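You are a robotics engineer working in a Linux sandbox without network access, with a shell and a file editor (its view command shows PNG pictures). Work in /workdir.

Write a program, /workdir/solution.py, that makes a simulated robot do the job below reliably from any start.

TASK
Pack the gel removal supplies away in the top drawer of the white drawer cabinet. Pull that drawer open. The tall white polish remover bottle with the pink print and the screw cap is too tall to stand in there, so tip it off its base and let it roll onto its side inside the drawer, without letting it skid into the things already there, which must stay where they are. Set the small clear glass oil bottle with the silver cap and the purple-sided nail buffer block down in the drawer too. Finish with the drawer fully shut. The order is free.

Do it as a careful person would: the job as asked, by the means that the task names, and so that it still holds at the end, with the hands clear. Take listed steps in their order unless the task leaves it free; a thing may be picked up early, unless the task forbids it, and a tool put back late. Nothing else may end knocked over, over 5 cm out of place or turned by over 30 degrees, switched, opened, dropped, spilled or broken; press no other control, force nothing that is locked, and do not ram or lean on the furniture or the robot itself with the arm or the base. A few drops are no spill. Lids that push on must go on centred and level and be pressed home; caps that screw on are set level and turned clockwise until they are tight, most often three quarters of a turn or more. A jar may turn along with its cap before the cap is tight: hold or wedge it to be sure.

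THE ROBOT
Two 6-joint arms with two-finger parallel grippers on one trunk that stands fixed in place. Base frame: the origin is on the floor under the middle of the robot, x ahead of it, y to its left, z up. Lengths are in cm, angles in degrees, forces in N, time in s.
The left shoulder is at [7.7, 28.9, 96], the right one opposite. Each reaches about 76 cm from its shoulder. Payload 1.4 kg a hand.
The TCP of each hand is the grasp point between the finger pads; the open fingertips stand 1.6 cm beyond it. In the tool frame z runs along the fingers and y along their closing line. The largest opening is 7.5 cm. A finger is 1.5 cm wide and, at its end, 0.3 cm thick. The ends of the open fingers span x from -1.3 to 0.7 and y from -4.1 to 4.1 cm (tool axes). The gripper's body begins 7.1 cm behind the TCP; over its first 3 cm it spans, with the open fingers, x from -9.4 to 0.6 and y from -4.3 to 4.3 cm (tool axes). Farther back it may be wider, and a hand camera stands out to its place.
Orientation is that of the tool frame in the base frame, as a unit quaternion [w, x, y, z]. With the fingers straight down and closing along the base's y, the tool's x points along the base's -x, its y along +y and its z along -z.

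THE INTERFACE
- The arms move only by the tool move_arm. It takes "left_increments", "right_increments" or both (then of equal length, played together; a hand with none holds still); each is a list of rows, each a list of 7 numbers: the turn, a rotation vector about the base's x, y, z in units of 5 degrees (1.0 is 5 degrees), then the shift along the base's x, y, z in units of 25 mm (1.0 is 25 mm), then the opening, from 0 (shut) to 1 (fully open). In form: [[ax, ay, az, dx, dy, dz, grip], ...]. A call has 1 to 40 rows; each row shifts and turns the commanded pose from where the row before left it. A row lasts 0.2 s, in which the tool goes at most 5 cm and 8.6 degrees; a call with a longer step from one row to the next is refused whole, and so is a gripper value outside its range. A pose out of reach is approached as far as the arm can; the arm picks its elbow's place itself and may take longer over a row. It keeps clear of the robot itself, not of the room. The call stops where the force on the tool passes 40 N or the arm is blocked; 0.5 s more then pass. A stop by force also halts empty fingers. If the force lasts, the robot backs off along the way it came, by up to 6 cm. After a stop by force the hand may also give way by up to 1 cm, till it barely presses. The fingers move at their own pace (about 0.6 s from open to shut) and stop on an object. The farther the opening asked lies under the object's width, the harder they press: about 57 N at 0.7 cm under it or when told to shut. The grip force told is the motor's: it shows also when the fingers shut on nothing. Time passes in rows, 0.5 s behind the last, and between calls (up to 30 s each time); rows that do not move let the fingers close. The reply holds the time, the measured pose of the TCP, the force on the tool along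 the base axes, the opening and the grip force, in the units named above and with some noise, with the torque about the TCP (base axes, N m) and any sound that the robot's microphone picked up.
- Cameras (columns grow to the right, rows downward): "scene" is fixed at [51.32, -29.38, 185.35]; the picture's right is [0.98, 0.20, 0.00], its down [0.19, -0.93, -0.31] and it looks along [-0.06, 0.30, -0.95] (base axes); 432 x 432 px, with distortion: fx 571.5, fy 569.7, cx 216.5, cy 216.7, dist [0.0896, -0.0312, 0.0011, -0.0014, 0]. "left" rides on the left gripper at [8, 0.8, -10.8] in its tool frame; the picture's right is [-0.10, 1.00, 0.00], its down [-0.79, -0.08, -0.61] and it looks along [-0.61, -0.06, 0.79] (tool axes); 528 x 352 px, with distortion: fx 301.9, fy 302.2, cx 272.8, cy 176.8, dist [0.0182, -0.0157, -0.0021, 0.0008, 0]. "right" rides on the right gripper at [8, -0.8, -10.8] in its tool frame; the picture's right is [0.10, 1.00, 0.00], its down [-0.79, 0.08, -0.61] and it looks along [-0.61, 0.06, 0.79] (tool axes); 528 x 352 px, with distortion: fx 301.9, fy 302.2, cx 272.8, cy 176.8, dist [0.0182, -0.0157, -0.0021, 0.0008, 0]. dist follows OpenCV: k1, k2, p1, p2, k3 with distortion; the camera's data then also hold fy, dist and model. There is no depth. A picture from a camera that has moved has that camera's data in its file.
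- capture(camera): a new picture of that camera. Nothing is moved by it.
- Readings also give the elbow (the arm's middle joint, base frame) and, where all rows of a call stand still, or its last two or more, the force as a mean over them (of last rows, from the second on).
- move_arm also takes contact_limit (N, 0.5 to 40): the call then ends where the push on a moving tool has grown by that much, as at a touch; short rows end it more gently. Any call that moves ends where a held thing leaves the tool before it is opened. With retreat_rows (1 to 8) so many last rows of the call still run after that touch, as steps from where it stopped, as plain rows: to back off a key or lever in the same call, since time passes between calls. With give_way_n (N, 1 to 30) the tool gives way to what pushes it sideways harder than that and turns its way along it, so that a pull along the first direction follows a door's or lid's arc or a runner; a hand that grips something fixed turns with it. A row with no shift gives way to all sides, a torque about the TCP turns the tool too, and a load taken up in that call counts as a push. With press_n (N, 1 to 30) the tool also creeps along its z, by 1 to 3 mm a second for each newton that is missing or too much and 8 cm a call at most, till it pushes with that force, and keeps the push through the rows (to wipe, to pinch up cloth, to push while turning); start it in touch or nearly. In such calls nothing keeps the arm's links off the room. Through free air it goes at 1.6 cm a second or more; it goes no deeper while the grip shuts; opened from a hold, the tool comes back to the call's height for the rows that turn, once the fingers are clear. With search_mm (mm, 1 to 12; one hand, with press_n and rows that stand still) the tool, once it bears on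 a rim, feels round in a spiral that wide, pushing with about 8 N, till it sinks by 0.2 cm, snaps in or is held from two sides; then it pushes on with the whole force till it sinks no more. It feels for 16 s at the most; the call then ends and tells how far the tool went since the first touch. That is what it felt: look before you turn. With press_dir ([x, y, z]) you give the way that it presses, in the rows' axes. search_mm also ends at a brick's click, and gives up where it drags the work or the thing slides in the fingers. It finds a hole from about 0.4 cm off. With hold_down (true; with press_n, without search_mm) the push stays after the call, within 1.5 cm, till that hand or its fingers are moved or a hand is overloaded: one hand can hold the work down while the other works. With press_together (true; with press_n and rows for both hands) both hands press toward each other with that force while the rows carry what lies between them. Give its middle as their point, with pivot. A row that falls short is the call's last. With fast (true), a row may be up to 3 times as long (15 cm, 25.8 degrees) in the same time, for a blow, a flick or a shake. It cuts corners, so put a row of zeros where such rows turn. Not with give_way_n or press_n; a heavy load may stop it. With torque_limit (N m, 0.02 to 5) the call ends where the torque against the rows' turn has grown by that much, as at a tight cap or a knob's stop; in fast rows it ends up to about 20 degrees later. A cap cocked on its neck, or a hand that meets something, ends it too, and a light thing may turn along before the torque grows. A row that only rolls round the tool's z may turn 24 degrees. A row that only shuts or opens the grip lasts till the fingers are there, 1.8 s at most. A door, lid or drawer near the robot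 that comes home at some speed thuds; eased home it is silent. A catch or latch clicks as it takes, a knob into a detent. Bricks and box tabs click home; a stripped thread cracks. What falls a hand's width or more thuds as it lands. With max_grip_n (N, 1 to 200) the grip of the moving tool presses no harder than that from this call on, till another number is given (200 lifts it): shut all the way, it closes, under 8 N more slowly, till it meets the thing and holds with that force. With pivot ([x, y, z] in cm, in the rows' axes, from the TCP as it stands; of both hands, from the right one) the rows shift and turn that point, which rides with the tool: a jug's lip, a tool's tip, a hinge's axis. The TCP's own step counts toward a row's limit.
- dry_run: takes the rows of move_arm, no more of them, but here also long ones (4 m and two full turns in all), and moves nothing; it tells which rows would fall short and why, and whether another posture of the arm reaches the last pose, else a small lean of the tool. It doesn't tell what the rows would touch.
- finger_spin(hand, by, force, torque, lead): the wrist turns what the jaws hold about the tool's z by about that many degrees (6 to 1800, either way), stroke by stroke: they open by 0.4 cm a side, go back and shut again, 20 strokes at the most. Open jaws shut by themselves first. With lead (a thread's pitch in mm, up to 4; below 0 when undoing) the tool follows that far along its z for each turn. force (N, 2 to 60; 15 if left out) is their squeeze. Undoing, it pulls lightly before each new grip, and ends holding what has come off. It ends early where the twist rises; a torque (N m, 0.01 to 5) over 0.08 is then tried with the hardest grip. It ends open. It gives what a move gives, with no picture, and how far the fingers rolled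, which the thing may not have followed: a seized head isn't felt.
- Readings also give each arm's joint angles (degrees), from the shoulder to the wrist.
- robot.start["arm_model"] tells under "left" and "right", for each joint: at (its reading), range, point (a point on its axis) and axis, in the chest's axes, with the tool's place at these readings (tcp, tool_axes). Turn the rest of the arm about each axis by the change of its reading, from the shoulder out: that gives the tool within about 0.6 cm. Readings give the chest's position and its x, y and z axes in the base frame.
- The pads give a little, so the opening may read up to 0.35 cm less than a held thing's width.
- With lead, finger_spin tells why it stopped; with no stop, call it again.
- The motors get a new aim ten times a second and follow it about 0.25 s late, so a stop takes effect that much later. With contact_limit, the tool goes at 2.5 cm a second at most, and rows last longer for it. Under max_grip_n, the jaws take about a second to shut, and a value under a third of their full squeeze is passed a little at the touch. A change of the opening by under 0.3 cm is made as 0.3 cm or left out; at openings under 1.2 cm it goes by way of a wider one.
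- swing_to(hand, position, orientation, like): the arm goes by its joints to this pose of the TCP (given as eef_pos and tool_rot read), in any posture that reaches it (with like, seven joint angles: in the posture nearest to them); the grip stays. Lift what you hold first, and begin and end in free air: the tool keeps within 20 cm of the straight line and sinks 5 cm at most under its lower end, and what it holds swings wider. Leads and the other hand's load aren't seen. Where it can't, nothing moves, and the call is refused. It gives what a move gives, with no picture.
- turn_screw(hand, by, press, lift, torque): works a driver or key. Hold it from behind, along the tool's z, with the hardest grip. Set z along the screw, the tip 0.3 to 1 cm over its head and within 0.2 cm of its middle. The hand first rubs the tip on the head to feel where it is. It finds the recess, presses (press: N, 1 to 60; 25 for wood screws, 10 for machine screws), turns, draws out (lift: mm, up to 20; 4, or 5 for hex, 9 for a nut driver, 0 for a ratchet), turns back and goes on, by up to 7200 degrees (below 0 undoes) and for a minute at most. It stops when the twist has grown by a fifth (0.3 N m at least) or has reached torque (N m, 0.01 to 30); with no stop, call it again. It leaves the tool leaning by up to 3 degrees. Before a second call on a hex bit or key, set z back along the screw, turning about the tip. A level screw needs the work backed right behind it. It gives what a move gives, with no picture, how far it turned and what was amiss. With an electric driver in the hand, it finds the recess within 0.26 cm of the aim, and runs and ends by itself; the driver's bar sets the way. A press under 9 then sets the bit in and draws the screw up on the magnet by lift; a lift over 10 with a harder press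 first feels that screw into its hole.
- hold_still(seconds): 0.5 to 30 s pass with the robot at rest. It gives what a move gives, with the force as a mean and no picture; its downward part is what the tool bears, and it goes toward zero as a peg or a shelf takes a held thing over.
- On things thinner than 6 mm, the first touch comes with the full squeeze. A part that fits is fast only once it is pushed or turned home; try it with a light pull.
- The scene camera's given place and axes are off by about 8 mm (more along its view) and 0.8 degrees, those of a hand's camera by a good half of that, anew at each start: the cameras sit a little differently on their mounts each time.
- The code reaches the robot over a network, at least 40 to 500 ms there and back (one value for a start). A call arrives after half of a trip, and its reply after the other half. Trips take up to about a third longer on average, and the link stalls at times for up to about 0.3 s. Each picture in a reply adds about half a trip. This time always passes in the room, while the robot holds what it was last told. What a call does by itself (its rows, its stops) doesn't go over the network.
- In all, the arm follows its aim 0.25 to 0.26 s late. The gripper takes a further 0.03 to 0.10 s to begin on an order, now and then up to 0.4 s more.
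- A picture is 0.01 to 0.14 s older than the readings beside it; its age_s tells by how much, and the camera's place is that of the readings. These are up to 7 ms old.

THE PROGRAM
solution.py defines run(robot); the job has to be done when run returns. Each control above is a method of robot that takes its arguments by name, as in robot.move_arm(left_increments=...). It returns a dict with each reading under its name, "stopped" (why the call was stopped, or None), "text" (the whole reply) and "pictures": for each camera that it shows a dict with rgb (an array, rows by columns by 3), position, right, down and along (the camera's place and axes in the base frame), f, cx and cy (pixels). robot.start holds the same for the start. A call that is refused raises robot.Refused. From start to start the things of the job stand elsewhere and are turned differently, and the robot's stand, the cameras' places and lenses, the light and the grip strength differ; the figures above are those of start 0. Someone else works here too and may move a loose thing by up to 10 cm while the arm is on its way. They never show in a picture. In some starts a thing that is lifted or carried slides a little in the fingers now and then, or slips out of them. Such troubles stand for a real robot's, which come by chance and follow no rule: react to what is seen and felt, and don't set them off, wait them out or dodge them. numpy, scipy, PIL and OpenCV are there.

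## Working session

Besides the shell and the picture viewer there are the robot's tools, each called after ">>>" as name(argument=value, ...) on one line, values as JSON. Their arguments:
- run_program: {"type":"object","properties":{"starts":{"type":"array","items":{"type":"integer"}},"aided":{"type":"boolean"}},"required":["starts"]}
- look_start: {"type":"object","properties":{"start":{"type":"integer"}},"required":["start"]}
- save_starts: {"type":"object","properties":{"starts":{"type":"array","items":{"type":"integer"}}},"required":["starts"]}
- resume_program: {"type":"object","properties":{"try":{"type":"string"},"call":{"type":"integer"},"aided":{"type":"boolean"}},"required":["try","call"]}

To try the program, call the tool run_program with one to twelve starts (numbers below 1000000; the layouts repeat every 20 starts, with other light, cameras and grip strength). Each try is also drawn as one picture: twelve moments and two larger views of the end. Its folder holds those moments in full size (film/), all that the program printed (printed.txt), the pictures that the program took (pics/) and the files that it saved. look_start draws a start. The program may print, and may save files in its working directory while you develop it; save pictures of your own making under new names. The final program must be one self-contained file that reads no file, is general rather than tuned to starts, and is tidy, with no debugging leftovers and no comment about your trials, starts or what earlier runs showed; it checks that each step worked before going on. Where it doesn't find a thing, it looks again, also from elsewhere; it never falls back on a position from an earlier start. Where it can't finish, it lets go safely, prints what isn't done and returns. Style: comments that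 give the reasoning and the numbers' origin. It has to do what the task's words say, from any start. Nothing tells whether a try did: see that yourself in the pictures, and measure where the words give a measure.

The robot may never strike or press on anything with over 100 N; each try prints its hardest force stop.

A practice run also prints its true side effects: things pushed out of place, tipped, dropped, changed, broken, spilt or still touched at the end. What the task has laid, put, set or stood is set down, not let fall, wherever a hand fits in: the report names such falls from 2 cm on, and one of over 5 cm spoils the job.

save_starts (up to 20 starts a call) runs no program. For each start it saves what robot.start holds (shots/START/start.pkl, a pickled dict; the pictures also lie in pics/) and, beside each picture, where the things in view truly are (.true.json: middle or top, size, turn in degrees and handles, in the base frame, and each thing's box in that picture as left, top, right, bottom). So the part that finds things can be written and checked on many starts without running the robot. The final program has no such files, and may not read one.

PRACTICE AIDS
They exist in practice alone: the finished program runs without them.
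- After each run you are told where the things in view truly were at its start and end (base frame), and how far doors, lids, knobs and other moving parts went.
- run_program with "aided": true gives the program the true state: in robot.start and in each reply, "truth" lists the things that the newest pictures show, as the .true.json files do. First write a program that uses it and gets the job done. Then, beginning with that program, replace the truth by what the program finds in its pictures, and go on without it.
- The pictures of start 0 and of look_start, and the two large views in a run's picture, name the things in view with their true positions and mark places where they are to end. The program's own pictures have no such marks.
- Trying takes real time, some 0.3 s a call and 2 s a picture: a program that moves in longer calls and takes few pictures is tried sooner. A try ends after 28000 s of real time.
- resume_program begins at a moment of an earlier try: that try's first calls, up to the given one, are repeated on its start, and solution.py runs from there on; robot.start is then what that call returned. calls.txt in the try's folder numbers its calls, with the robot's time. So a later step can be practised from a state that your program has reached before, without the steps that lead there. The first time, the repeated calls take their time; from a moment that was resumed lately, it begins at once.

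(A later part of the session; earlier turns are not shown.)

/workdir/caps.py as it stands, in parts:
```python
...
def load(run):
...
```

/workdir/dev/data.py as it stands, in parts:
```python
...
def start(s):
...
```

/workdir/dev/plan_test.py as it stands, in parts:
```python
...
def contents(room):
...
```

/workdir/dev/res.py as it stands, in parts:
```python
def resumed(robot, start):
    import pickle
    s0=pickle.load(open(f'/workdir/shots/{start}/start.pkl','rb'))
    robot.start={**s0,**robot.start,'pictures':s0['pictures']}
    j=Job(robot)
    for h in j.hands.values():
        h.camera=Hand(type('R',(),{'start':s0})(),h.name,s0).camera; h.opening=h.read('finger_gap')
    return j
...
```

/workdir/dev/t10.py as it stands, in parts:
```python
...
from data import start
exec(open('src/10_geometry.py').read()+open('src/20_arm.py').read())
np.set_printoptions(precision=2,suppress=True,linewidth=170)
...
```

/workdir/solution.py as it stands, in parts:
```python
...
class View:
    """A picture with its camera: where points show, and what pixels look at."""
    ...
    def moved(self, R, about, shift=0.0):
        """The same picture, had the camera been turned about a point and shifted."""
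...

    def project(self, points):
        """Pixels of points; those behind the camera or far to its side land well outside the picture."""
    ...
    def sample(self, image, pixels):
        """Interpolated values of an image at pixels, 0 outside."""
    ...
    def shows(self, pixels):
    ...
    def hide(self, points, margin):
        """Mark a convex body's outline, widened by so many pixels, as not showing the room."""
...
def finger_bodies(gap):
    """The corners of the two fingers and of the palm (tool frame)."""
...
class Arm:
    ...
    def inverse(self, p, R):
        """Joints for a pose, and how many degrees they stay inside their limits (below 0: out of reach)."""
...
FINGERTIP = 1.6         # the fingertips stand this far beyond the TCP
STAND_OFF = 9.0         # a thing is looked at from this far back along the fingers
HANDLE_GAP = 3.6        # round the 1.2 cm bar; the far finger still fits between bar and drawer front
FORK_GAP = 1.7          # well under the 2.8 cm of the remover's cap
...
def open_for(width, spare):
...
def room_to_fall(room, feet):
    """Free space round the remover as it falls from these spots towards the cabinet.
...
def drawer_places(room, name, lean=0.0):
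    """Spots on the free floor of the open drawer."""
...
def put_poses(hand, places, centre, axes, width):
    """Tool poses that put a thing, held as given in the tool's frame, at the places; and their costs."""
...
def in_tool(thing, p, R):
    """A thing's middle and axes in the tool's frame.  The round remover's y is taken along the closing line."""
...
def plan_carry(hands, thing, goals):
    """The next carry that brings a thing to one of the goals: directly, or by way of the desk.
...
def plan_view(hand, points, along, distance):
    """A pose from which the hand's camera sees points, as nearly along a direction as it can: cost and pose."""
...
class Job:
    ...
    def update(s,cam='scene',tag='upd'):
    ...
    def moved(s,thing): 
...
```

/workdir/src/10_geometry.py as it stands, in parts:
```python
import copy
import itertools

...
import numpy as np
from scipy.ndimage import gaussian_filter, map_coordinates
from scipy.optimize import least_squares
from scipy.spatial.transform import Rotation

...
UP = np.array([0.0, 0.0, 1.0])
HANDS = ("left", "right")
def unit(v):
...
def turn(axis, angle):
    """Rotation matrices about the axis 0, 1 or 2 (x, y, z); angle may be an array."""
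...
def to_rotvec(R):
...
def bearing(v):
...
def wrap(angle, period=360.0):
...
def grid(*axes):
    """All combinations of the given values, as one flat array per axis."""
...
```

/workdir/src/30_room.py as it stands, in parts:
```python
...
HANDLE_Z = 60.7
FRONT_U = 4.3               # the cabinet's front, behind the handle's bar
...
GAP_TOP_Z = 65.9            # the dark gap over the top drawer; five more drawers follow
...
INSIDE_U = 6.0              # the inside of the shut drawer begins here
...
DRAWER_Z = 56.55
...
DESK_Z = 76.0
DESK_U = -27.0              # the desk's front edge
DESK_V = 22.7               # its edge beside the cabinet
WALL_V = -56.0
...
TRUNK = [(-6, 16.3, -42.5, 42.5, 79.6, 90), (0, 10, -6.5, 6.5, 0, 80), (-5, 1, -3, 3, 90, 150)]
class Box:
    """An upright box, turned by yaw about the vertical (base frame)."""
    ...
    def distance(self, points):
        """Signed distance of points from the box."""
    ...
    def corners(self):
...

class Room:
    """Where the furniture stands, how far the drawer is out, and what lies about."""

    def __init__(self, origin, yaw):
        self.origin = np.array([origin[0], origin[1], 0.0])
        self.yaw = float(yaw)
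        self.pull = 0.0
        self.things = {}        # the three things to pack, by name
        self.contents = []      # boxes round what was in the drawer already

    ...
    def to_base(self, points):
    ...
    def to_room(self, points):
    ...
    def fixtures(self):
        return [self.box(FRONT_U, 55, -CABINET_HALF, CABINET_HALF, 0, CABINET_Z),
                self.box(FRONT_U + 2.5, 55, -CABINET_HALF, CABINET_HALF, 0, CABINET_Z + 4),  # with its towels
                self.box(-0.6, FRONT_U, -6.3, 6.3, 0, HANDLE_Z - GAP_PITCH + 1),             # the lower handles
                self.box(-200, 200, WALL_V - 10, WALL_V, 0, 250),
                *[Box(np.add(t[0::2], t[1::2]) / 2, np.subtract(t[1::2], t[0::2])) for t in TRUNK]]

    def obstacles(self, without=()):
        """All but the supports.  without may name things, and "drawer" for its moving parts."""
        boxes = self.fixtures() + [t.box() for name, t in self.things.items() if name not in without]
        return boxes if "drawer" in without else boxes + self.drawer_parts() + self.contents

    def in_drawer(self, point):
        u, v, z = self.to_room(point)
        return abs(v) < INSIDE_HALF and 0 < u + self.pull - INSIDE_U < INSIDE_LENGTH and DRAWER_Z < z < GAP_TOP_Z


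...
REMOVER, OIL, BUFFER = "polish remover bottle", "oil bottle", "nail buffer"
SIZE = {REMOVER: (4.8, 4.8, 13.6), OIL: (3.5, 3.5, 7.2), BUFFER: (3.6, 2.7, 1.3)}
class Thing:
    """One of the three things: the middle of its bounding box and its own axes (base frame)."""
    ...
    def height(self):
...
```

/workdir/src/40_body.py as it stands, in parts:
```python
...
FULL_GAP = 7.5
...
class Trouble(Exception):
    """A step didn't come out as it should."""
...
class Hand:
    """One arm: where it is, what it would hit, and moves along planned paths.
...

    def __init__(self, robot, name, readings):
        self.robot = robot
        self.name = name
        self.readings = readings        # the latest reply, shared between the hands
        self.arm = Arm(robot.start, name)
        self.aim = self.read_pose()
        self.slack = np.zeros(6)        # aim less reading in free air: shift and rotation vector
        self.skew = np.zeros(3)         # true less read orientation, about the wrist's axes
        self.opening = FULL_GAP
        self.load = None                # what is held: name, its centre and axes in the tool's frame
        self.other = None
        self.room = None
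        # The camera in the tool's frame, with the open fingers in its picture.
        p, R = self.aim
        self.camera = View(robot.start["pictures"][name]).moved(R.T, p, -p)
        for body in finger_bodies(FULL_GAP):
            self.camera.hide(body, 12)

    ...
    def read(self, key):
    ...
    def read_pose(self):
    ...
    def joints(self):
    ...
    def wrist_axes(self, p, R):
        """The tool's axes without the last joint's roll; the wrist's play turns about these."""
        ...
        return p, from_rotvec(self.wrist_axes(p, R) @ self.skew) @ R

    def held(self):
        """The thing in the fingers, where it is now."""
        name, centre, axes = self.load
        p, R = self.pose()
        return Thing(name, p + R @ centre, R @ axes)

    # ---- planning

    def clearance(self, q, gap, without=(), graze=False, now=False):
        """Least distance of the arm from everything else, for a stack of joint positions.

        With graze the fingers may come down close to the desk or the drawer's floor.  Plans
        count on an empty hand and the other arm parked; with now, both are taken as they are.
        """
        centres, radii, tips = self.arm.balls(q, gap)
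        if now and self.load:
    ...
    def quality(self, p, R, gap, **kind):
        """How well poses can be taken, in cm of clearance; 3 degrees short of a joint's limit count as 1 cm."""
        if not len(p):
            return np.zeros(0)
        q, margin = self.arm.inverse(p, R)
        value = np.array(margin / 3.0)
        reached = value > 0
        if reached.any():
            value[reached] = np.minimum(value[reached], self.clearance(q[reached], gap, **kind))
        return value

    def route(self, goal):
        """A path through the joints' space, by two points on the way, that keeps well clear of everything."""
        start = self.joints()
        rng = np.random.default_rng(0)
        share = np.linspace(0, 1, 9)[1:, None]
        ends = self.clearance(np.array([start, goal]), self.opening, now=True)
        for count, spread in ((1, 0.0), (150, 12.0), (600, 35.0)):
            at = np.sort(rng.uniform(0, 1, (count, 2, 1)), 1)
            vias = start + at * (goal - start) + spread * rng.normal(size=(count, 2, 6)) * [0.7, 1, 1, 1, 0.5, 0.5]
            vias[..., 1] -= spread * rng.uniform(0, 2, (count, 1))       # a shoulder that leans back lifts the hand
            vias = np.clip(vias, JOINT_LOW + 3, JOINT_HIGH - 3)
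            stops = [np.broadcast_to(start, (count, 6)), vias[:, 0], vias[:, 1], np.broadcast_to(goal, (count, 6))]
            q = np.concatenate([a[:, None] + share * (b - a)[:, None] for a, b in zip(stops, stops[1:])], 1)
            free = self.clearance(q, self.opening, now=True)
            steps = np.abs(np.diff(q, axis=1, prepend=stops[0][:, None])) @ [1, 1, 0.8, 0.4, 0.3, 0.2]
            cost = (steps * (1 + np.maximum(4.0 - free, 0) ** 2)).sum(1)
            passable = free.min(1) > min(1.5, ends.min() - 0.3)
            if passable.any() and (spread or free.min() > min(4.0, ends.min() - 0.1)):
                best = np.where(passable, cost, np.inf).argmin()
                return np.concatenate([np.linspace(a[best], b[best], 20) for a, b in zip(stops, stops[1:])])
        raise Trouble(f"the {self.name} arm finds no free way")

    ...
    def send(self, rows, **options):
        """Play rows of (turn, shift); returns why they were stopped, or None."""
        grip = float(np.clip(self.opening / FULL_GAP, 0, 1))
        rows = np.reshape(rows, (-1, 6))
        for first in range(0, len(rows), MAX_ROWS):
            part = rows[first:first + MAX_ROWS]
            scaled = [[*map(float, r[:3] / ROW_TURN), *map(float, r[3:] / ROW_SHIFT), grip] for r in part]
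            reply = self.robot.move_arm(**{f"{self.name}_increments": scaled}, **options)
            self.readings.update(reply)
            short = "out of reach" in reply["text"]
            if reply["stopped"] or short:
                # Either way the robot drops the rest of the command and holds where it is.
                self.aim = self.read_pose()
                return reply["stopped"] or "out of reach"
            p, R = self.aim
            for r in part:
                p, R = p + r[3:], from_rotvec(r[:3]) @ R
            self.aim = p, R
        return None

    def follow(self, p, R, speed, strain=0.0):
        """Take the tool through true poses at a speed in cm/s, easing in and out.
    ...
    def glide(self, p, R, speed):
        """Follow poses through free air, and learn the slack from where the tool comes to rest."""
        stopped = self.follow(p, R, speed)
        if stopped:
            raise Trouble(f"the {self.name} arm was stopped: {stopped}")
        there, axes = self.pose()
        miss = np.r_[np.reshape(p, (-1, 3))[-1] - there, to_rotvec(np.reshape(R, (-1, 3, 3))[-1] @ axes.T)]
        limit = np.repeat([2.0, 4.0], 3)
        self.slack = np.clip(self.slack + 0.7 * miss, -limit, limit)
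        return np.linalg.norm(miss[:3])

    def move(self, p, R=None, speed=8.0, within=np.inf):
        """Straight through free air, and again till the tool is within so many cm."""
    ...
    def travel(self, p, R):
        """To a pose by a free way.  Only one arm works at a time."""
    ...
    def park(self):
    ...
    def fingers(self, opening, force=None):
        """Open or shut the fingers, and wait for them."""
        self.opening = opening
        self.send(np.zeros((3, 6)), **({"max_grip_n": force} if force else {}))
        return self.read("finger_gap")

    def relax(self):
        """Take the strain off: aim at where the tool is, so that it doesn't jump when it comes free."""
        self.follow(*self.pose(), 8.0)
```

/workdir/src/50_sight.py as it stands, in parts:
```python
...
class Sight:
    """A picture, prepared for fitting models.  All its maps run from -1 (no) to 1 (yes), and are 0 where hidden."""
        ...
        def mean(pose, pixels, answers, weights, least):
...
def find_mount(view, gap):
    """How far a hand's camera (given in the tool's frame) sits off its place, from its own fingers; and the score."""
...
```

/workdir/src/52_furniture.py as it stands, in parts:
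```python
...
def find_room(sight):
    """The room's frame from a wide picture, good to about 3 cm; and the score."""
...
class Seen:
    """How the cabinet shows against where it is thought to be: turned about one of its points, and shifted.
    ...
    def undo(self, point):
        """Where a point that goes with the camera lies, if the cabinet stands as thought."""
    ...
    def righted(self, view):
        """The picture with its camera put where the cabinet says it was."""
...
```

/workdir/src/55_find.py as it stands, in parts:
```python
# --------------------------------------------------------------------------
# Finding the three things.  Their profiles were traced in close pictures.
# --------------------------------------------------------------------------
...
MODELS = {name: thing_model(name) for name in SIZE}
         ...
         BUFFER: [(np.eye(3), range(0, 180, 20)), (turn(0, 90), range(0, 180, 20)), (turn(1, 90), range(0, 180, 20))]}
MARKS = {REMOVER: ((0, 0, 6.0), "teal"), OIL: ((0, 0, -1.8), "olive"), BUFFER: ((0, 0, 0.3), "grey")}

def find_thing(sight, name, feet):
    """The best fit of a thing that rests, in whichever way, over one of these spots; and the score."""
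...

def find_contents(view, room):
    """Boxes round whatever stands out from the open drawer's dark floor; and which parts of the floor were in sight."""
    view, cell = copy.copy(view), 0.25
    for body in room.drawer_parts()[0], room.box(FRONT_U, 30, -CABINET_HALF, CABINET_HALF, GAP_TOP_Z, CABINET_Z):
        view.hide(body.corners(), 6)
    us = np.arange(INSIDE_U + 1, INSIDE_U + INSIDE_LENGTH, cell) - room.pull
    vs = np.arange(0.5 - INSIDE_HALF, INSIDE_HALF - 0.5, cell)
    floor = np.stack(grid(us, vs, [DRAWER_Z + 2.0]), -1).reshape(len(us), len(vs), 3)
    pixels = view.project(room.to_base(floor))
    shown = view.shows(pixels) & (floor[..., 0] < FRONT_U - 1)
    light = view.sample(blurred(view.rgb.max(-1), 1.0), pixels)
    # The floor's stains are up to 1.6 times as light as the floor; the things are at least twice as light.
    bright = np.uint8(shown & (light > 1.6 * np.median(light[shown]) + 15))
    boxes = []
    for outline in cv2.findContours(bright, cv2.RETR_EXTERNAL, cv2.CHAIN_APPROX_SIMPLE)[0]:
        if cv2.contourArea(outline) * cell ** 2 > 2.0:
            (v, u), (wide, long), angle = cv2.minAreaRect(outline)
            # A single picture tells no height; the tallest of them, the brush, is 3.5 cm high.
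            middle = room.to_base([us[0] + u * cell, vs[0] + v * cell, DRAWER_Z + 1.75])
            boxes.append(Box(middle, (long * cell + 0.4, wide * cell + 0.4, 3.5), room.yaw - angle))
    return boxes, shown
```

```bash
cd /workdir && python - <<'EOF'
def sub(f,*pairs):
    s=open(f).read()
    for a,b in pairs:
        assert s.count(a)==1,(f,a,s.count(a))
        s=s.replace(a,b)
    open(f,'w').write(s)
sub('src/10_geometry.py',('from scipy.ndimage import gaussian_filter, map_coordinates\nfrom scipy.optimize import least_squares\n',''))
sub('src/30_room.py',
('''class Room:
    """Where''','''TRUNK_BOXES = [Box(np.add(t[0::2], t[1::2]) / 2, np.subtract(t[1::2], t[0::2])) for t in TRUNK]


class UnknownRoom:
    """Till the furniture is found, the hands stay about as high as they start."""

    def supports(self):
        return [Box((0, 0, 0), (400, 400, 2 * 90))]

    def obstacles(self, without=()):
        return TRUNK_BOXES


class Room:
    """Where'''),
('''        self.things = {}        # the three things to pack, by name
''','''        self.things = {}        # the things to pack, by name
        self.missing = {}       # those that have to be looked for, with where they last were, if anywhere
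'''),
('''                self.box(-200, 200, WALL_V - 10, WALL_V, 0, 250),
                *[Box(np.add(t[0::2], t[1::2]) / 2, np.subtract(t[1::2], t[0::2])) for t in TRUNK]]
''','''                self.box(-200, 200, WALL_V - 10, WALL_V, 0, 250), *TRUNK_BOXES]
'''),
('''        return boxes if "drawer" in without''','''        # What is missing may stand anywhere on the desk.
        boxes += [self.box(DESK_U, 60, DESK_V, 160, 0, DESK_Z + max(SIZE[name])) for name in self.missing]
        return boxes if "drawer" in without'''),
('''and DRAWER_Z < z < GAP_TOP_Z
''','''and DRAWER_Z - 2 < z < GAP_TOP_Z

    def footing(self):
        """Spots where a thing may rest: on the desk, and on the open drawer's floor clear of its contents."""
        desk = grid(np.arange(DESK_U, 25, 0.8), np.arange(DESK_V, 78, 0.8), [DESK_Z])
        floor = grid(np.arange(INSIDE_U - self.pull + 1, FRONT_U + 4, 0.8), np.arange(-12.8, 13, 0.8), [DRAWER_Z])
        feet = self.to_base(np.c_[desk, floor].T)
        for box in self.contents:
            feet = feet[box.distance(feet) > 0.5]
        return feet

    def lose(self, name, near=None):
        self.things.pop(name, None)
        self.missing[name] = near

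    def note(self, thing):
        """Enter a thing as found, resting on the desk or the drawer's floor."""
        ground = DESK_Z if thing.centre[2] > DESK_Z - 4 else DRAWER_Z
        self.things[thing.name] = Thing(thing.name, [*thing.centre[:2], ground + thing.height / 2], thing.axes)
        self.missing.pop(thing.name, None)
'''))
sub('src/40_body.py',
('''    def __init__(self, robot, name, readings):
        self.robot = robot
''','''    def __init__(self, robot, name, readings):
        self.robot = robot
'''),
('''        self.other = None
        self.room = None
        # The camera in the tool's frame, with the open fingers in its picture.
        p, R = self.aim
        self.camera = View(robot.start["pictures"][name]).moved(R.T, p, -p)
''','''        self.unloaded = self.slack      # the slack to go back to on letting go
        self.shunned = []               # joint positions at which something went wrong
        self.heard = ""
        self.other = None
        self.room = UnknownRoom()
        self.rng = np.random.default_rng(0)
        # The camera in the tool's frame, with the open fingers in its picture.
        p, R = self.aim
        self.camera = View(robot.start["pictures"][name]).moved(R.T, p, -p)
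        mount, score = find_mount(self.camera, self.read("finger_gap"))
        self.mount = mount * (score > 0.2)      # true fits score 0.28 or more
        self.camera.eye += self.mount
'''),
('''    # ---- planning
''','''    def look(self):
        """A picture from the hand's camera, placed as truly as is known, with the own fingers marked."""
        p, R = self.read_pose()
        view = View(self.robot.capture(camera=self.name)["pictures"][self.name])
        view.eye += R @ self.mount
        for body in finger_bodies(self.read("finger_gap")):
            view.hide(p + body @ R.T, 3)
        return view.moved(self.pose()[1] @ R.T, p)

    # ---- planning
'''),
('''        reached = value > 0
''','''        for bad in self.shunned:
            value[np.abs(q - bad).max(-1) < 8.0] = 0.0
        reached = value > 0
'''),
('''        start = self.joints()
        rng = np.random.default_rng(0)
''','''        start, rng = self.joints(), self.rng
'''),
('''            short = "out of reach" in reply["text"]
''','''            self.heard += str(reply.get("heard", ""))
            short = "out of reach" in reply["text"]
'''),
('''        stopped = self.follow(p, R, speed)
        if stopped:
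            raise Trouble(f"the {self.name} arm was stopped: {stopped}")
        there, axes = self.pose()
        miss = np.r_[np.reshape(p, (-1, 3))[-1] - there, to_rotvec(np.reshape(R, (-1, 3, 3))[-1] @ axes.T)]
''','''        stopped = self.follow(p, R, speed)
        p, R = np.reshape(p, (-1, 3))[-1], np.reshape(R, (-1, 3, 3))[-1]
        if stopped:
            self.shun(p, R)
            raise Trouble(f"the {self.name} arm was stopped: {stopped}")
        there, axes = self.pose()
        miss = np.r_[p - there, to_rotvec(R @ axes.T)]
'''),
('''    def route(self, goal):''','''    def shun(self, p, R):
        """Keep later plans away from this pose."""
        self.shunned.append(self.arm.inverse(p, R)[0])

    def route(self, goal):'''),
('''        self.follow(*self.pose(), 8.0)
''','''        self.follow(*self.pose(), 8.0)

    def touch_down(self, p, R):
        """Lower the tool to a pose and on, till it stays behind its aim: it then bears on something with 2 to 4 N."""
        for depth in np.arange(0.3, 4.5, 0.5):
            stopped = self.follow(p - depth * UP, R, 2.5)
            if self.pose()[0][2] - (p[2] - depth) > 0.45:
                return
            if stopped:
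                break
        self.shun(p, R)
        raise Trouble(f"the {self.name} hand feels no ground under it")

    def withdraw(self, distance=9.0):
        """Straight up or back along the fingers, whichever is freer."""
        p, R = self.pose()
        ways = unit([UP, UP - R[:, 2], -R[:, 2]])
        stops = p + np.array([0.3, 0.6, 1.0])[:, None, None] * distance * ways
        q, margin = self.arm.inverse(stops, R)
        free = np.minimum(np.minimum(self.clearance(q, self.opening, graze=True, now=True), margin / 3), 2.0)
        self.follow(stops[-1, free.sum(0).argmax()], R, 7.0)
'''))
sub('src/55_find.py',
('''MARKS = {''','''# False fits stay under these scores; true ones, of things in plain sight, are 0.1 to 0.3 higher.
SURE = {REMOVER: 0.43, OIL: 0.35, BUFFER: 0.38}
MARKS = {'''),
('''def find_contents''','''def share_in_sight(view, thing):
    return view.shows(view.project(thing.centre + MODELS[thing.name].edges[:, 0] @ thing.axes.T)).mean()


def find_contents'''),
('''    """Boxes round whatever stands out from the open drawer's dark floor; and which parts of the floor were in sight."""''','''    """Boxes round whatever else stands out from the open drawer's dark floor; and where the floor was in sight."""'''),
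('''        view.hide(body.corners(), 6)
''','''        view.hide(body.corners(), 6)
    for thing in room.things.values():
        view.hide(thing.box().corners(), 8)
'''),
('''    light = view.sample(''','''    if not shown.any():
        return [], shown
    light = view.sample('''))
EOF
cat > src/70_job.py <<'EOF'
# --------------------------------------------------------------------------
# The job.
# --------------------------------------------------------------------------

# Some ten times what each weighs; the buffer is foam.
GRIP_FORCE = {REMOVER: 20.0, OIL: 15.0, BUFFER: 8.0}
OPEN_ENOUGH = 24.0      # the contents take up about 10 cm, and the falling remover needs 14 more
TRIES = 6               # failures at one part of the job before it is given up
# Directions to look in (room's frame): down and ahead, then from either side, then flatter.
SIDES = np.array([(0.2, 0.0, -1.0), (0.2, 0.45, -1.0), (0.2, -0.45, -1.0), (0.8, 0.0, -1.0)])


def patch(us, vs, zs):
    return np.stack(grid(us, vs, zs), -1)


def moved_with(p, R, old, new):
    """A pose of the tool on a thing that has turned up elsewhere; None if it lies too differently for that."""
    own = 2 if old.lying else np.abs(old.axes[2]).argmin()
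    period = 360 if old.lying else {REMOVER: 1e-3, OIL: 90, BUFFER: 180}[old.name]
    turned = wrap(bearing(new.axes[:, own]) - bearing(old.axes[:, own]), period)
    if old.height != new.height or abs(turned) > 15 or np.linalg.norm((new.centre - old.centre)[:2]) > 2.5:
        return None
    return new.centre + turn(2, turned) @ (p - old.centre), turn(2, turned) @ R


class Job:
    """Works out, again and again, what is to be done next from what has been seen."""

    def __init__(self, robot):
        self.robot = robot
        readings = dict(robot.start)
        left, right = self.hands = [Hand(robot, name, readings) for name in HANDS]
        left.other, right.other = right, left
        self.hand = left                # the one at work
        self.room = None
        self.set_down = set()           # what a hand has put in the drawer
        self.pushes = 0                 # how often the remover was pushed
        self.failures = collections.Counter()

    def choose(self, plan, *details):
        """Give the work to the hand with the cheapest plan; returns that plan's poses."""
        plans = [plan(hand, *details) for hand in self.hands]
        best = np.argmin([cost + 0.3 * (hand is not self.hand) for hand, (cost, _, _) in zip(self.hands, plans)])
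        if not np.isfinite(plans[best][0]):
            raise Trouble("neither arm reaches")
        self.hand = self.hands[best]
        return plans[best][1:]

    # ---- looking

    def look_at(self, points, along, hand=None):
        """A picture of points (room's frame) from about 42 cm; None if no hand gets there."""
        details = self.room.to_base(points), self.room.axes @ along, 42.0
        plans = {h: plan_view(h, *details) for h in ([hand] if hand else self.hands)}
        hand = min(plans, key=lambda h: plans[h][0] + 0.7 * (h is not self.hand))
        cost, p, R = plans[hand]
        if cost > 10:
            return None
        self.hand, hand.opening = hand, FULL_GAP
        hand.travel(p, R)
        return hand.look()

    def look_at_cabinet(self, hand=None, **options):
        """How the cabinet's front shows, from the first side from which it shows well; else None."""
        for aside in (0.0, 0.3, -0.3):
            view = self.look_at(patch([FRONT_U], (-15, 0, 15), (25, 40, 55, 66)), (0.75, aside, -0.65), hand)
            seen = view and Seen(view, self.room, **options)
            if seen and seen.score > 0.3:
                return seen
        return None

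    def find_furniture(self):
        """Roughly in the scene picture, then closely with each hand's camera, which also shows that hand's skew."""
        def views():
            yield View(self.robot.start["pictures"]["scene"])
            for hand in self.hands:
                hand.park()
            yield View(self.robot.capture(camera="scene")["pictures"]["scene"])
            for hand in self.hands:
                yield hand.look()

        fits = (find_room(Sight(view, furniture=True)) for view in views())
        room = next((room for room, score in fits if score > 0.3), None)
        if room is None:
            raise Trouble("the cabinet isn't in sight")
        room.missing = dict.fromkeys(SIZE)
        self.room = self.hands[0].room = self.hands[1].room = room
        for hand in self.hands:
            seen = self.look_at_cabinet(hand, about=(FRONT_U, 0, 52), reach=8.0, rolls=(-5, -2.5, 0, 2.5, 5), tilt=2.5)
            if seen:
                p, R = hand.read_pose()
                hand.skew = hand.skew - to_rotvec(seen.turn) @ hand.wrist_axes(p, R)
                room.origin[:2] -= (seen.undo(p) - p)[:2]

    def spot(self, view, wanted=None):
        """Enter the things that a picture shows.  Returns the wanted one just as it shows there, or None."""
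        room, sight, feet, found = self.room, Sight(view), self.room.footing(), {}
        for name in [*room.things, *room.missing]:
            # Someone may have moved it by 10 cm, and the remover's middle goes as far when it falls.
            near = np.linalg.norm((feet - room.things[name].centre)[:, :2], axis=1) < 15 if name in room.things else ...
            thing, score = find_thing(sight, name, feet[near])
            if score > SURE[name] and share_in_sight(view, thing) > (0.6 if name == wanted else 0.9):
                found[name] = thing
                room.note(thing)
        return found.get(wanted)

    def look_in_drawer(self, along, wanted=None, pulls=None):
        """Enter how far the drawer is out and what is in it.  Returns the wanted thing, and where the floor showed."""
        room = self.room
        points = patch(np.linspace(FRONT_U - room.pull, 0, 5), (-12, 0, 12), [DRAWER_Z + 3])
        if wanted in room.things:
            points = np.r_[points, np.repeat(room.to_room(room.things[wanted].box().corners()), 2, 0)]
        view = self.look_at(points, along)
        if not view:
            return None, False
        seen = Seen(view, room, (-10, 0, GAP_TOP_Z), 2.0, (-1.5, 0, 1.5), pulls)
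        if seen.score > 0.35:
            room.pull, view = seen.pull, seen.righted(view)
        elif pulls is not None:
            return None, False
        thing = self.spot(view, wanted)
        boxes, shown = find_contents(view, room)
        for box in [] if room.missing else boxes:
            if np.min([b.distance(box.corners()) for b in room.contents] + [np.full(8, np.inf)], 0).max() > 1.5:
                room.contents.append(box)
        return thing, shown

    def check(self, name):
        """See how a thing has come to rest in the drawer."""
        if not any(self.look_in_drawer(along, name)[0] for along in SIDES):
            self.room.lose(name, self.room.things[name].centre)
            raise Trouble("it doesn't show in the drawer")

    def survey(self):
        """Look for what is missing: round where it was, over the desk and in the drawer, from one side after another."""
        room = self.room
        spots = [room.to_room(near)[:2] for near in room.missing.values() if near is not None and not room.in_drawer(near)]
        spots += [(-16, 36), (-16, 54), None, (5, 36), (5, 58)]
        for along, spot in itertools.product(SIDES, spots):
            if not room.missing:
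                return
            if spot is not None:
                view = self.look_at(patch((-11, 0, 11), (-11, 0, 11), [DESK_Z + 3]) + (*spot, 0), along + (0.25, 0, 0))
                if view:
                    self.spot(view)
            elif room.pull > OPEN_ENOUGH:
                self.look_in_drawer(along)
        for name in list(room.missing):
            print(f"The {name} isn't to be found.")
            del room.missing[name]

    # ---- the drawer

    def open_drawer(self):
        room = self.room
        p, R = self.choose(plan_pull)
        hand, inwards = self.hand, room.axes[:, 0]
        hand.opening = HANDLE_GAP
        hand.travel(p[0] - 8.0 * R[0][:, 2], R[0])
        seen = Seen(hand.look(), room, (-room.pull, 0, HANDLE_Z), 2.0, (-2, 0, 2))
        if seen.score < 0.22:
            hand.shun(p[0], R[0])
            raise Trouble("the handle doesn't show where it should")
        room.origin[:2] += seen.shift[:2]
        p = p + seen.shift
        hand.move(p[0] - 3.5 * R[0][:, 2], R[0], within=0.3)
        hand.follow(p[0], R[0], 4.0)
        gripped = 0.5 < hand.fingers(0, 30.0) < 1.9         # the bar is 1.2 cm thick
        if gripped and not hand.follow(p[1:], R[1:], 7.0):
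            lag = (hand.pose()[0] - p[-1]) @ inwards
            if lag > 0.7:
                hand.follow(p[-1], R[-1], 4.0, strain=-min(lag, 2.0) * inwards)
        if gripped:
            room.pull = -room.to_room(hand.pose()[0])[0]
        slipped = hand.read("finger_gap") < 0.5
        hand.relax()
        hand.fingers(HANDLE_GAP)
        p, R = hand.pose()
        hand.follow(p - 3.5 * R[:, 2], R, 6.0)
        if not gripped:
            raise Trouble("the fingers missed the handle")
        hand.withdraw(5.0)

        # Look from more sides till nearly all of the floor that is out has been seen.
        shown, pulls = False, np.arange(0, 42, 0.8) if slipped else room.pull + np.arange(-4, 4.1, 0.8)
        for along in SIDES:
            shown = shown | self.look_in_drawer(along, pulls=None if np.any(shown) else pulls)[1]
            if np.any(shown) and shown[:int((room.pull - 4) / FLOOR_CELL)].mean() > 0.85:
                break
        if not np.any(shown) or room.pull < OPEN_ENOUGH:
            raise Trouble("the drawer doesn't show as open")

    def shut_drawer(self):
        room = self.room
        p, R = self.choose(plan_push)
        hand, inwards = self.hand, room.axes[:, 0]
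        hand.fingers(0, 10.0)
        hand.travel(p[0] + 6.0 * UP, R[0])
        hand.move(p[0], R[0], within=0.5)
        hand.heard = ""
        stopped = hand.follow(p[1:], R[1:], 5.0)
        # The last 2 cm go against a catch, which clicks as it takes.
        for strain in (2.0, 3.5, 5.0):
            if not stopped and "click" not in hand.heard:
                stopped = hand.follow(p[-1], R[-1], 3.0, strain=strain * inwards)
        p, R = hand.pose()
        room.pull = max(0.0, FRONT_U - room.to_room(p + R @ (-0.3, 0, FINGERTIP))[0])
        hand.move(p - 4.0 * inwards + 2.0 * UP, R)
        seen = room.pull < 4 and self.look_at_cabinet(about=(0, 0, HANDLE_Z), reach=2.5, rolls=(-2, 0, 2),
                                                      pulls=np.arange(0, 4.1, 0.5))
        if seen or "click" in hand.heard:
            room.pull = seen.pull if seen else 0.0
        if room.pull > SHUT:
            raise Trouble("the drawer is still out")

    # ---- the things

    def home_in(self, name, planned, p, R):
        """Look at a thing from close by.  Returns the planned pose as moved with it; None if a new plan is needed."""
        thing = self.spot(self.hand.look(), name)
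        if thing is None:
            self.room.lose(name, planned.centre)
            raise Trouble("it isn't where it was")
        return moved_with(p, R, planned, thing)

    def pick(self, carry, name):
        """Close in on a thing, steering by the hand's camera, and lift it.  Returns False if it has been moved."""
        room, hand = self.room, carry.hand
        planned, p, R = room.things[name], carry.p, carry.R
        hand.opening = FULL_GAP
        hand.travel(p - STAND_OFF * R[:, 2], R)
        for back in (4.0, 3.0):
            pose = self.home_in(name, planned, carry.p, carry.R)
            if pose is not None:
                p, R = pose
                hand.opening = open_for(carry.width, 3.5)
                # The hand may think itself a little too high or low; the plans go by the desk's true height.
                way = [*p[:2], carry.p[2]] - np.array([[0.0], [3.0]]) * R[:, 2]
            if pose is None or hand.quality(way, R[None], hand.opening, without=[name], graze=True).min() < 0.3:
                hand.withdraw(6.0)
                return False
            hand.move(p - back * R[:, 2], R, within=0.3)
        if name == BUFFER:
            hand.touch_down(p, R)
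            hand.follow(hand.pose()[0] - 0.25 * UP, R, 3.0)
        else:
            hand.follow(p, R, 4.0)
        # The pads give by up to 0.5 cm, and the buffer's foam some more.
        if not -0.9 < hand.fingers(0, GRIP_FORCE[name]) - carry.width < 0.7:
            hand.relax()
            hand.fingers(FULL_GAP)
            raise Trouble("the fingers didn't close on it")
        thing = room.things.pop(name)
        thing.centre[2] += p[2] - carry.p[2]
        centre, axes = in_tool(thing, *hand.pose())
        hand.load, hand.unloaded = (name, centre * (1, 0, 1), axes), hand.slack
        hand.width = hand.read("finger_gap")
        self.set_down.discard(name)
        hand.withdraw(5.0)
        self.still_held()
        return True

    def still_held(self):
        hand = self.hand
        if hand.read("finger_gap") < hand.width - 0.6:
            self.room.lose(hand.load[0], hand.held().centre)
            hand.load, hand.slack = None, hand.unloaded
            raise Trouble("it slipped out of the fingers")

    def put(self, places):
        """Set what is held down at the best of some places, feeling for the ground."""
        hand = self.hand
        p, R, cost = put_poses(hand, places, *hand.load[1:], hand.width + 0.4)
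        if not np.isfinite(cost).any():
            raise Trouble("there is no place for it within reach")
        p, R = p[cost.argmin()], R[cost.argmin()]
        hand.travel(p + 9.0 * UP, R)
        hand.move(p + 3.0 * UP, R, speed=6.0)
        self.still_held()
        hand.touch_down(p, R)
        self.still_held()
        self.let_go()

    def let_go(self):
        hand = self.hand
        thing = hand.held()
        self.room.note(thing)
        if self.room.in_drawer(thing.centre):
            self.set_down.add(thing.name)
        hand.load, hand.slack = None, hand.unloaded
        hand.relax()
        hand.fingers(open_for(hand.width, 2.4))
        hand.withdraw()

    def carry(self, name, carry):
        self.hand = carry.hand
        if not self.pick(carry, name):
            raise Trouble("it has been moved")
        self.put(carry.places)
        if name in self.set_down and not self.to_be_tipped(name):
            self.check(name)

    def tip(self):
        """Push the remover over, by its cap, where it stands in the drawer."""
        room = self.room
        p, R = self.choose(plan_tip)
        hand, above = self.hand, 6.0 * UP - 2.0 * room.axes[:, 0]
        hand.opening = FULL_GAP
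        hand.travel(p[0] + above, R[0])
        pose = self.home_in(REMOVER, room.things[REMOVER], p[0], R[0])
        if pose is None:
            raise Trouble("it doesn't stand as it was put")
        p = p + pose[0] - p[0]
        hand.fingers(FORK_GAP)
        hand.move(p[0], R[0], within=0.3)
        self.pushes += 1
        hand.follow(p[1:], R[1:], 3.0)
        hand.move(p[0] + above, R[0])
        self.check(REMOVER)
        if not room.things[REMOVER].lying:
            raise Trouble("it still stands")

    # ---- what comes next

    def inside(self, name):
        return name in self.room.things and self.room.in_drawer(self.room.things[name].centre)

    def packed(self, name):
        """The remover has to lie, and the oil to stand, for it might leak."""
        return name in self.set_down and self.inside(name) and self.room.things[name].lying == (name == REMOVER)

    def to_be_tipped(self, name):
        if name != REMOVER or name not in self.set_down or not self.inside(name) or self.pushes >= 2:
            return False
        thing = self.room.things[name]
        return thing.axes[2, 2] > 0.95 and room_to_fall(self.room, thing.centre - UP * thing.height / 2) > 0.3

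    def plan_for(self, name):
        """The remover is stood up, to be pushed over.  Failing that, it is let go leaning past its balance, or laid."""
        for lean in (0, 35, 90)[self.pushes >= 2:] if name == REMOVER else (0,):
            carry = plan_carry(self.hands, self.room.things[name], drawer_places(self.room, name, lean))
            if carry.hand:
                break
        return carry

    def next_step(self):
        """What the next step is about, and the step; None when nothing more can be done before shutting."""
        room = self.room
        if room.missing:
            return "looking", self.survey
        if room.pull < OPEN_ENOUGH:
            return "opening", self.open_drawer
        todo = [name for name in SIZE if name in room.things and not self.packed(name) and self.failures[name] < TRIES]
        if REMOVER in todo and self.to_be_tipped(REMOVER):
            return REMOVER, self.tip
        # The remover goes first, while it has room to fall; of the others, the one that is easier to get at.
        for names in [n for n in todo if n == REMOVER], [n for n in todo if n != REMOVER]:
            plans = {name: self.plan_for(name) for name in names}
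            name = min(names, key=lambda n: plans[n].cost + (n == OIL), default=None)
            if name and plans[name].hand:
                return name, lambda: self.carry(name, plans[name])
        return None

    def attempt(self, about, step):
        """Take a step; if it fails, say why and get the hand free."""
        try:
            step()
            return True
        except (Trouble, self.robot.Refused) as trouble:
            print(f"{about}: {trouble}")
            self.failures[about] += 1
            self.get_free()
            return False

    def get_free(self):
        """Back away, and put down what is held: on the desk, in the drawer, or else on whatever lies below."""
        hand = self.hand
        hand.withdraw(6.0)
        for make, lean in (desk_places, 0), (drawer_places, 0), (desk_places, 90), (None, 0):
            if hand.load:
                try:
                    self.still_held()
                    if make:
                        self.put(make(self.room, hand.load[0], lean))
                    else:
                        self.lower_here()
                except (Trouble, self.robot.Refused):
                    hand.withdraw(6.0)

    def lower_here(self):
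        hand, thing = self.hand, self.hand.held()
        below = thing.centre - np.arange(0, 50, 0.25)[:, None] * UP
        free = np.min([b.distance(below) for b in self.room.supports() + self.room.obstacles()], 0) > thing.height / 2
        if not free.all():
            p, R = hand.pose()
            hand.touch_down(p - 0.25 * free.argmin() * UP, R)
            self.let_go()

    def work(self):
        while not self.attempt("finding the cabinet", self.find_furniture):
            if self.failures["finding the cabinet"] >= 2:
                return
        # Each thing may need some carries, but the job has to end even if they lead nowhere.
        for _ in range(40):
            step = self.next_step()
            if step is None or self.failures[step[0]] >= TRIES or self.hand.load:
                break
            self.attempt(*step)
        for _ in range(3):
            blocked = self.hand.load or self.inside(REMOVER) and not self.room.things[REMOVER].lying
            self.stowed = [name for name in SIZE if self.inside(name)]
            if self.room.pull > SHUT and not blocked:
                self.attempt("shutting", self.shut_drawer)


def run(robot):
    job = Job(robot)
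    job.work()
    for hand in job.hands:
        job.hand = hand
        job.attempt("parking", hand.park)
EOF
python - <<'EOF'
def sub(f,*pairs):
    s=open(f).read()
    for a,b in pairs:
        assert s.count(a)==1,(f,a,s.count(a))
        s=s.replace(a,b)
    open(f,'w').write(s)
import os; os.chdir('/workdir')
sub('src/10_geometry.py',('import copy\n','import collections\nimport copy\n'))
sub('src/55_find.py',('    view, cell = copy.copy(view), 0.25\n','    view, cell = copy.copy(view), FLOOR_CELL\n'),('MARKS = {','FLOOR_CELL = 0.25\nMARKS = {'))
sub('src/70_job.py',('TRIES = 6 ','SHUT = 0.5              # the pictures show the shut drawer within 0.2 cm of flush\nTRIES = 6 '))
sub('src/40_body.py',("        self.unloaded = self.slack ","        self.width = 0.0                # the fingers' gap on it\n        self.unloaded = self.slack "))
EOF
cat > dev/trace.py <<'EOF'


# ---- development tracing (not part of the final program)
import pickle, time
np.set_printoptions(precision=2, suppress=True, linewidth=200)
_J = {}
def _log(*a):
    with open('log.txt', 'a') as f: print('%.0f' % _J['job'].hand.readings['time_s'] if _J else '', *a, file=f)
def _rr(p): return _J['job'].room.to_room(p)
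def _wrap(cls, name, before=None, after=None):
    f = getattr(cls, name) if cls else globals()[name]
    def g(*a, **k):
        if before: before(*a, **k)
        t0 = time.process_time(); r = f(*a, **k)
        if after: after(r, time.process_time() - t0, *a, **k)
        return r
    if cls: setattr(cls, name, g)
    else: globals()[name] = g
def _looked(v, dt, h):
    _J['n'] = _J.get('n', -1) + 1; j = _J['job']
    pickle.dump(dict(view=v, room=j.room, hand=h.name, pose=h.pose(), step=_J.get('step'), truth=_J.get('truth')), open('look_%02d.pkl' % _J['n'], 'wb'))
    _log('look', _J['n'], h.name, 'at', _rr(h.pose()[0]) if j.room else '', 'z', h.pose()[1][:, 2])
_wrap(Job, '__init__', after=lambda r, dt, s, robot: (_J.update(job=s), _log('mounts', [h.mount for h in s.hands])))
_wrap(Hand, 'look', after=_looked)
_wrap(Job, 'attempt', lambda s, about, step: (_J.update(step=about), _log('==', about)), lambda r, dt, s, about, step: _log('== done' if r else '== FAILED', about, 'cpu %.0f' % dt, 'pull %.1f' % s.room.pull if s.room else '', {n[:3]: (_rr(t.centre), t.lying) for n, t in s.room.things.items()} if s.room else ''))
_wrap(Job, 'next_step', after=lambda r, dt, s: _log('planned in %.1f' % dt))
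_wrap(Job, 'plan_for', after=lambda c, dt, s, name: _log('plan', name, 'cost %.1f' % c.cost, c.hand and (c.hand.name, c.R[:, 2], c.width, 'lean', c.places.lean, 'z', round(c.places.centre[0][2]))))
_wrap(Seen, '__init__', after=lambda r, dt, s, *a, **k: _log('  seen %.2f' % s.score, s.shift, to_rotvec(s.turn), 'pull %.1f' % s.pull))
_wrap(None, 'find_room', after=lambda r, dt, s: _log('  room %.2f' % r[1], r[0] and (r[0].origin, r[0].yaw)))
_wrap(None, 'find_thing', after=lambda r, dt, s, name, feet: r[0] and r[1] > SURE[name] - .12 and _log('  ', name[:3], '%.2f' % r[1], 'ok' if r[1] > SURE[name] else 'no', _rr(r[0].centre), 'h', r[0].height, 'yaw %.0f' % bearing(r[0].axes[:, 2 if r[0].lying else 0]), 'sight %.2f' % share_in_sight(s.view, r[0])))
_wrap(None, 'find_contents', after=lambda r, dt, v, room: _log('  contents', [(_rr(b.centre)[:2], 2 * b.half[:2]) for b in r[0]]))
_wrap(Hand, 'fingers', after=lambda r, dt, h, *a: _log('fingers', h.name, a, '->', r, 'at', _rr(h.pose()[0]), 'slack', h.slack[:3]))
_wrap(Hand, 'touch_down', after=lambda r, dt, h, p, R: _log('touched', h.pose()[0] - p, 'F', h.read('contact_force')))
_wrap(Hand, 'send', after=lambda r, dt, h, *a, **k: (r or 'heard' in h.readings['text']) and _log('  SEND', h.name, r, [l[:160] for l in h.readings['text'].split('\n') if not l.startswith(('left_', 'right_', 'chest', 'time_s', 'left joints', 'right joints'))], 'at', _rr(h.pose()[0])))
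_print = print
def print(*a, file=None):
    _print(*a, file=file) if file else (_print(*[str(x)[:120] for x in a]), _log('PRINT', *a))
EOF
cat > b.sh <<'EOF'
cd /workdir; cat src/[1-7]*.py "$@" > solution.py; python -m pyflakes solution.py 2>/dev/null; python -c "import solution"
EOF
sh b.sh dev/trace.py
```

```text
(no output)
```

>>> run_program(starts=[20])

```text
start 20: the program crashed; ended at 10 s after 3 calls; force stops 0; side effects: none; picture: runs/019_start20/film.png
truly, at the start (base frame, cm): top drawer middle [83.5, -18.0, 58.9], slid to 0.0 (shut 0.0, open 41.5); polish remover bottle middle [56.3, 26.4, 82.6], turned 173.0 degrees; cuticle oil bottle middle [48.0, 26.7, 78.6], turned -90.0 degrees; nail buffer middle [43.4, 18.3, 76.6], turned -159.0 degrees; oil brush cap middle [48.0, 26.7, 80.2], turned -90.0 degrees; lid middle [56.3, 26.4, 88.7], turned 173.0 degrees
truly, at the end (base frame, cm): top drawer middle [83.5, -18.0, 58.9], slid to 0.0 (shut 0.0, open 41.5); polish remover bottle middle [56.3, 26.4, 82.6], turned 173.0 degrees; cuticle oil bottle middle [48.0, 26.7, 78.6], turned -90.0 degrees; nail buffer middle [43.4, 18.3, 76.6], turned -159.0 degrees; desk towel middle [69.9, 14.1, 76.3], its own corners [[64.6, 19.6, 76.1], [64.4, 19.1, 76.3], [64.6, 19.0, 76.5], [65.0, 19.4, 76.6]], 28% lying open; oil brush cap middle [48.0, 26.7, 80.2], turned -90.0 degrees; lid middle [56.3, 26.4, 88.7], turned 173.0 degrees; lint-free wipe middle [66.9, 26.1, 76.1], its own corners [[64.2, 29.9, 76.1], [63.6, 23.9, 76.2], [69.5, 22.4, 76.1], [70.1, 28.4, 76.2]], 100% lying open
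truly, parts that move: top drawer slides from 0 (shut) to 415 (open) mm: 0 at the start, 0 to 0 on the way, 0 at the end
Traceback (most recent call last):
  File "solution.py", line 1787, in run
    job.work()
    ~~~~~~~~^^
  File "solution.py", line 1769, in work
    while not self.attempt("finding the cabinet", self.find_furniture):
              ~~~~~~~~~~~~^^^^^^^^^^^^^^^^^^^^^^^^^^^^^^^^^^^^^^^^^^^^
  File "solution.py", line 1804, in g
    t0 = time.process_time(); r = f(*a, **k)
                                  ~^^^^^^^^^
  File "solution.py", line 1736, in attempt
    step()
    ~~~~^^
  File "solution.py", line 1458, in find_furniture
    seen = self.look_at_cabinet(hand, about=(FRONT_U, 0, 52), reach=8.0, rolls=(-5, -2.5, 0, 2.5, 5), tilt=2.5)
  File "solution.py", line 1435, in look_at_cabinet
    view = self.look_at(patch([FRONT_U], (-15, 0, 15), (25, 40, 55, 66)), (0.75, aside, -0.65), hand)
  File "solution.py", line 1430, in look_at
    return hand.look()
           ~~~~~~~~~^^
  File "solution.py", line 1805, in g
    if after: after(r, time.process_time() - t0, *a, **k)
              ~~~~~^^^^^^^^^^^^^^^^^^^^^^^^^^^^^^^^^^^^^^
  File "solution.py", line 1811, in _looked
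    pickle.dump(dict(view=v, room=j.room, hand=h.name, pose=h.pose(), step=_J.get('step'), truth=_J.get('truth')), open('look_%02d.pkl' % _J['n'], 'wb'))
    ~~~~~~~~~~~^^^^^^^^^^^^^^^^^^^^^^^^^^^^^^^^^^^^^^^^^^^^^^^^^^^^^^^^^^^^^^^^^^^^^^^^^^^^^^^^^^^^^^^^^^^^^^^^^^^^^^^^^^^^^^^^^^^^^^^^^^^^^^^^^^^^^^^^^^
_pickle.PicklingError: Can't pickle <class '<run_path>.View'>: import of module '<run_path>' failed
```

```bash
cd /workdir && python - <<'EOF'
s=open('dev/trace.py').read()
s=s.replace("pickle.dump(dict(view=v, room=j.room, hand=h.name,","pickle.dump(dict(view=vars(v), room=j.room and (j.room.origin, j.room.yaw, j.room.pull), hand=h.name,")
s=s.replace("_wrap(Hand, 'look', after=_looked)","""_wrap(Hand, 'look', after=_looked)
class _Robot:
    def __init__(s, r): s.r = r; s.start = r.start; s.Refused = r.Refused; s.move_arm = r.move_arm
    def capture(s, camera):
        x = s.r.capture(camera=camera); _J['truth'] = x.get('truth'); return x
_run = run
def run(robot): _run(_Robot(robot))
def _err(t):
    n = {REMOVER: 'polish remover bottle', OIL: 'cuticle oil bottle', BUFFER: 'nail buffer'}[t.name]
    x = next((x for x in _J.get('truth') or [] if x['name'] == n and (t.name != BUFFER or abs(x['size'][1] - 2.7) < .01)), None)
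    return ('err', t.centre - x['centre'] - (x['tilt'] < 45) * UP * (SIZE[t.name][2] - x['size'][2]) / 2, 'tilt', x['tilt']) if x else ()
def _errh(s):
    x = next((x for x in _J.get('truth') or [] if x['name'] == 'top drawer'), None)
    return ('true handle', _rr(x['handles'][0]), x['now']) if x else ()""")
s=s.replace("share_in_sight(s.view, r[0])))","share_in_sight(s.view, r[0]), *_err(r[0])))").replace("'pull %.1f' % s.pull))","'pull %.1f' % s.pull, *_errh(s)))")
open('dev/trace.py','w').write(s)
EOF
sh b.sh dev/trace.py
```

```text
(no output)
```

>>> run_program(starts=[20], aided=true)

```text
start 20: the program ran to its end; ended at 432 s after 136 calls; force stops 0; side effects: none; picture: runs/020_start20/film.png
truly, at the start (base frame, cm): top drawer middle [83.5, -18.0, 58.9], slid to 0.0 (shut 0.0, open 41.5); polish remover bottle middle [56.3, 26.4, 82.6], turned 173.0 degrees; cuticle oil bottle middle [48.0, 26.7, 78.6], turned -90.0 degrees; nail buffer middle [43.4, 18.3, 76.6], turned -159.0 degrees; oil brush cap middle [48.0, 26.7, 80.2], turned -90.0 degrees; lid middle [56.3, 26.4, 88.7], turned 173.0 degrees
truly, at the end (base frame, cm): top drawer middle [83.5, -18.0, 58.9], slid to 0.0 (shut 0.0, open 41.5); cuticle oil bottle middle [93.1, -25.8, 59.1], turned 179.0 degrees; lint-free wipe middle [68.5, 34.8, 76.1], its own corners [[64.7, 37.4, 76.1], [66.2, 31.5, 76.1], [72.2, 32.1, 76.1], [70.8, 38.0, 76.1]], 100% lying open; lint-free wipe middle [66.9, 26.1, 76.1], its own corners [[64.2, 29.9, 76.1], [63.6, 23.9, 76.2], [69.5, 22.4, 76.1], [70.1, 28.4, 76.2]], 100% lying open; swatch stick middle [70.5, 50.3, 76.5], turned 86.0 degrees
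truly, parts that move: top drawer slides from 0 (shut) to 415 (open) mm: 0 at the start, 0 to 361.2 on the way, 0 at the end; second drawer slides from 0 (shut) to 415 (open) mm: 0 at the start, 0 to 0 on the way, 0 at the end; third drawer slides from 0 (shut) to 415 (open) mm: 0 at the start, 0 to 0 on the way, 0 at the end; fourth drawer slides from 0 (shut) to 415 (open) mm: 0 at the start, 0 to 0 on the way, 0 at the end; sanding bit turns from 0 (shut) to 360 (open) degrees: 0 at the start, 0 to 0 on the way, 0 at the end
nail buffer: it has been moved
```

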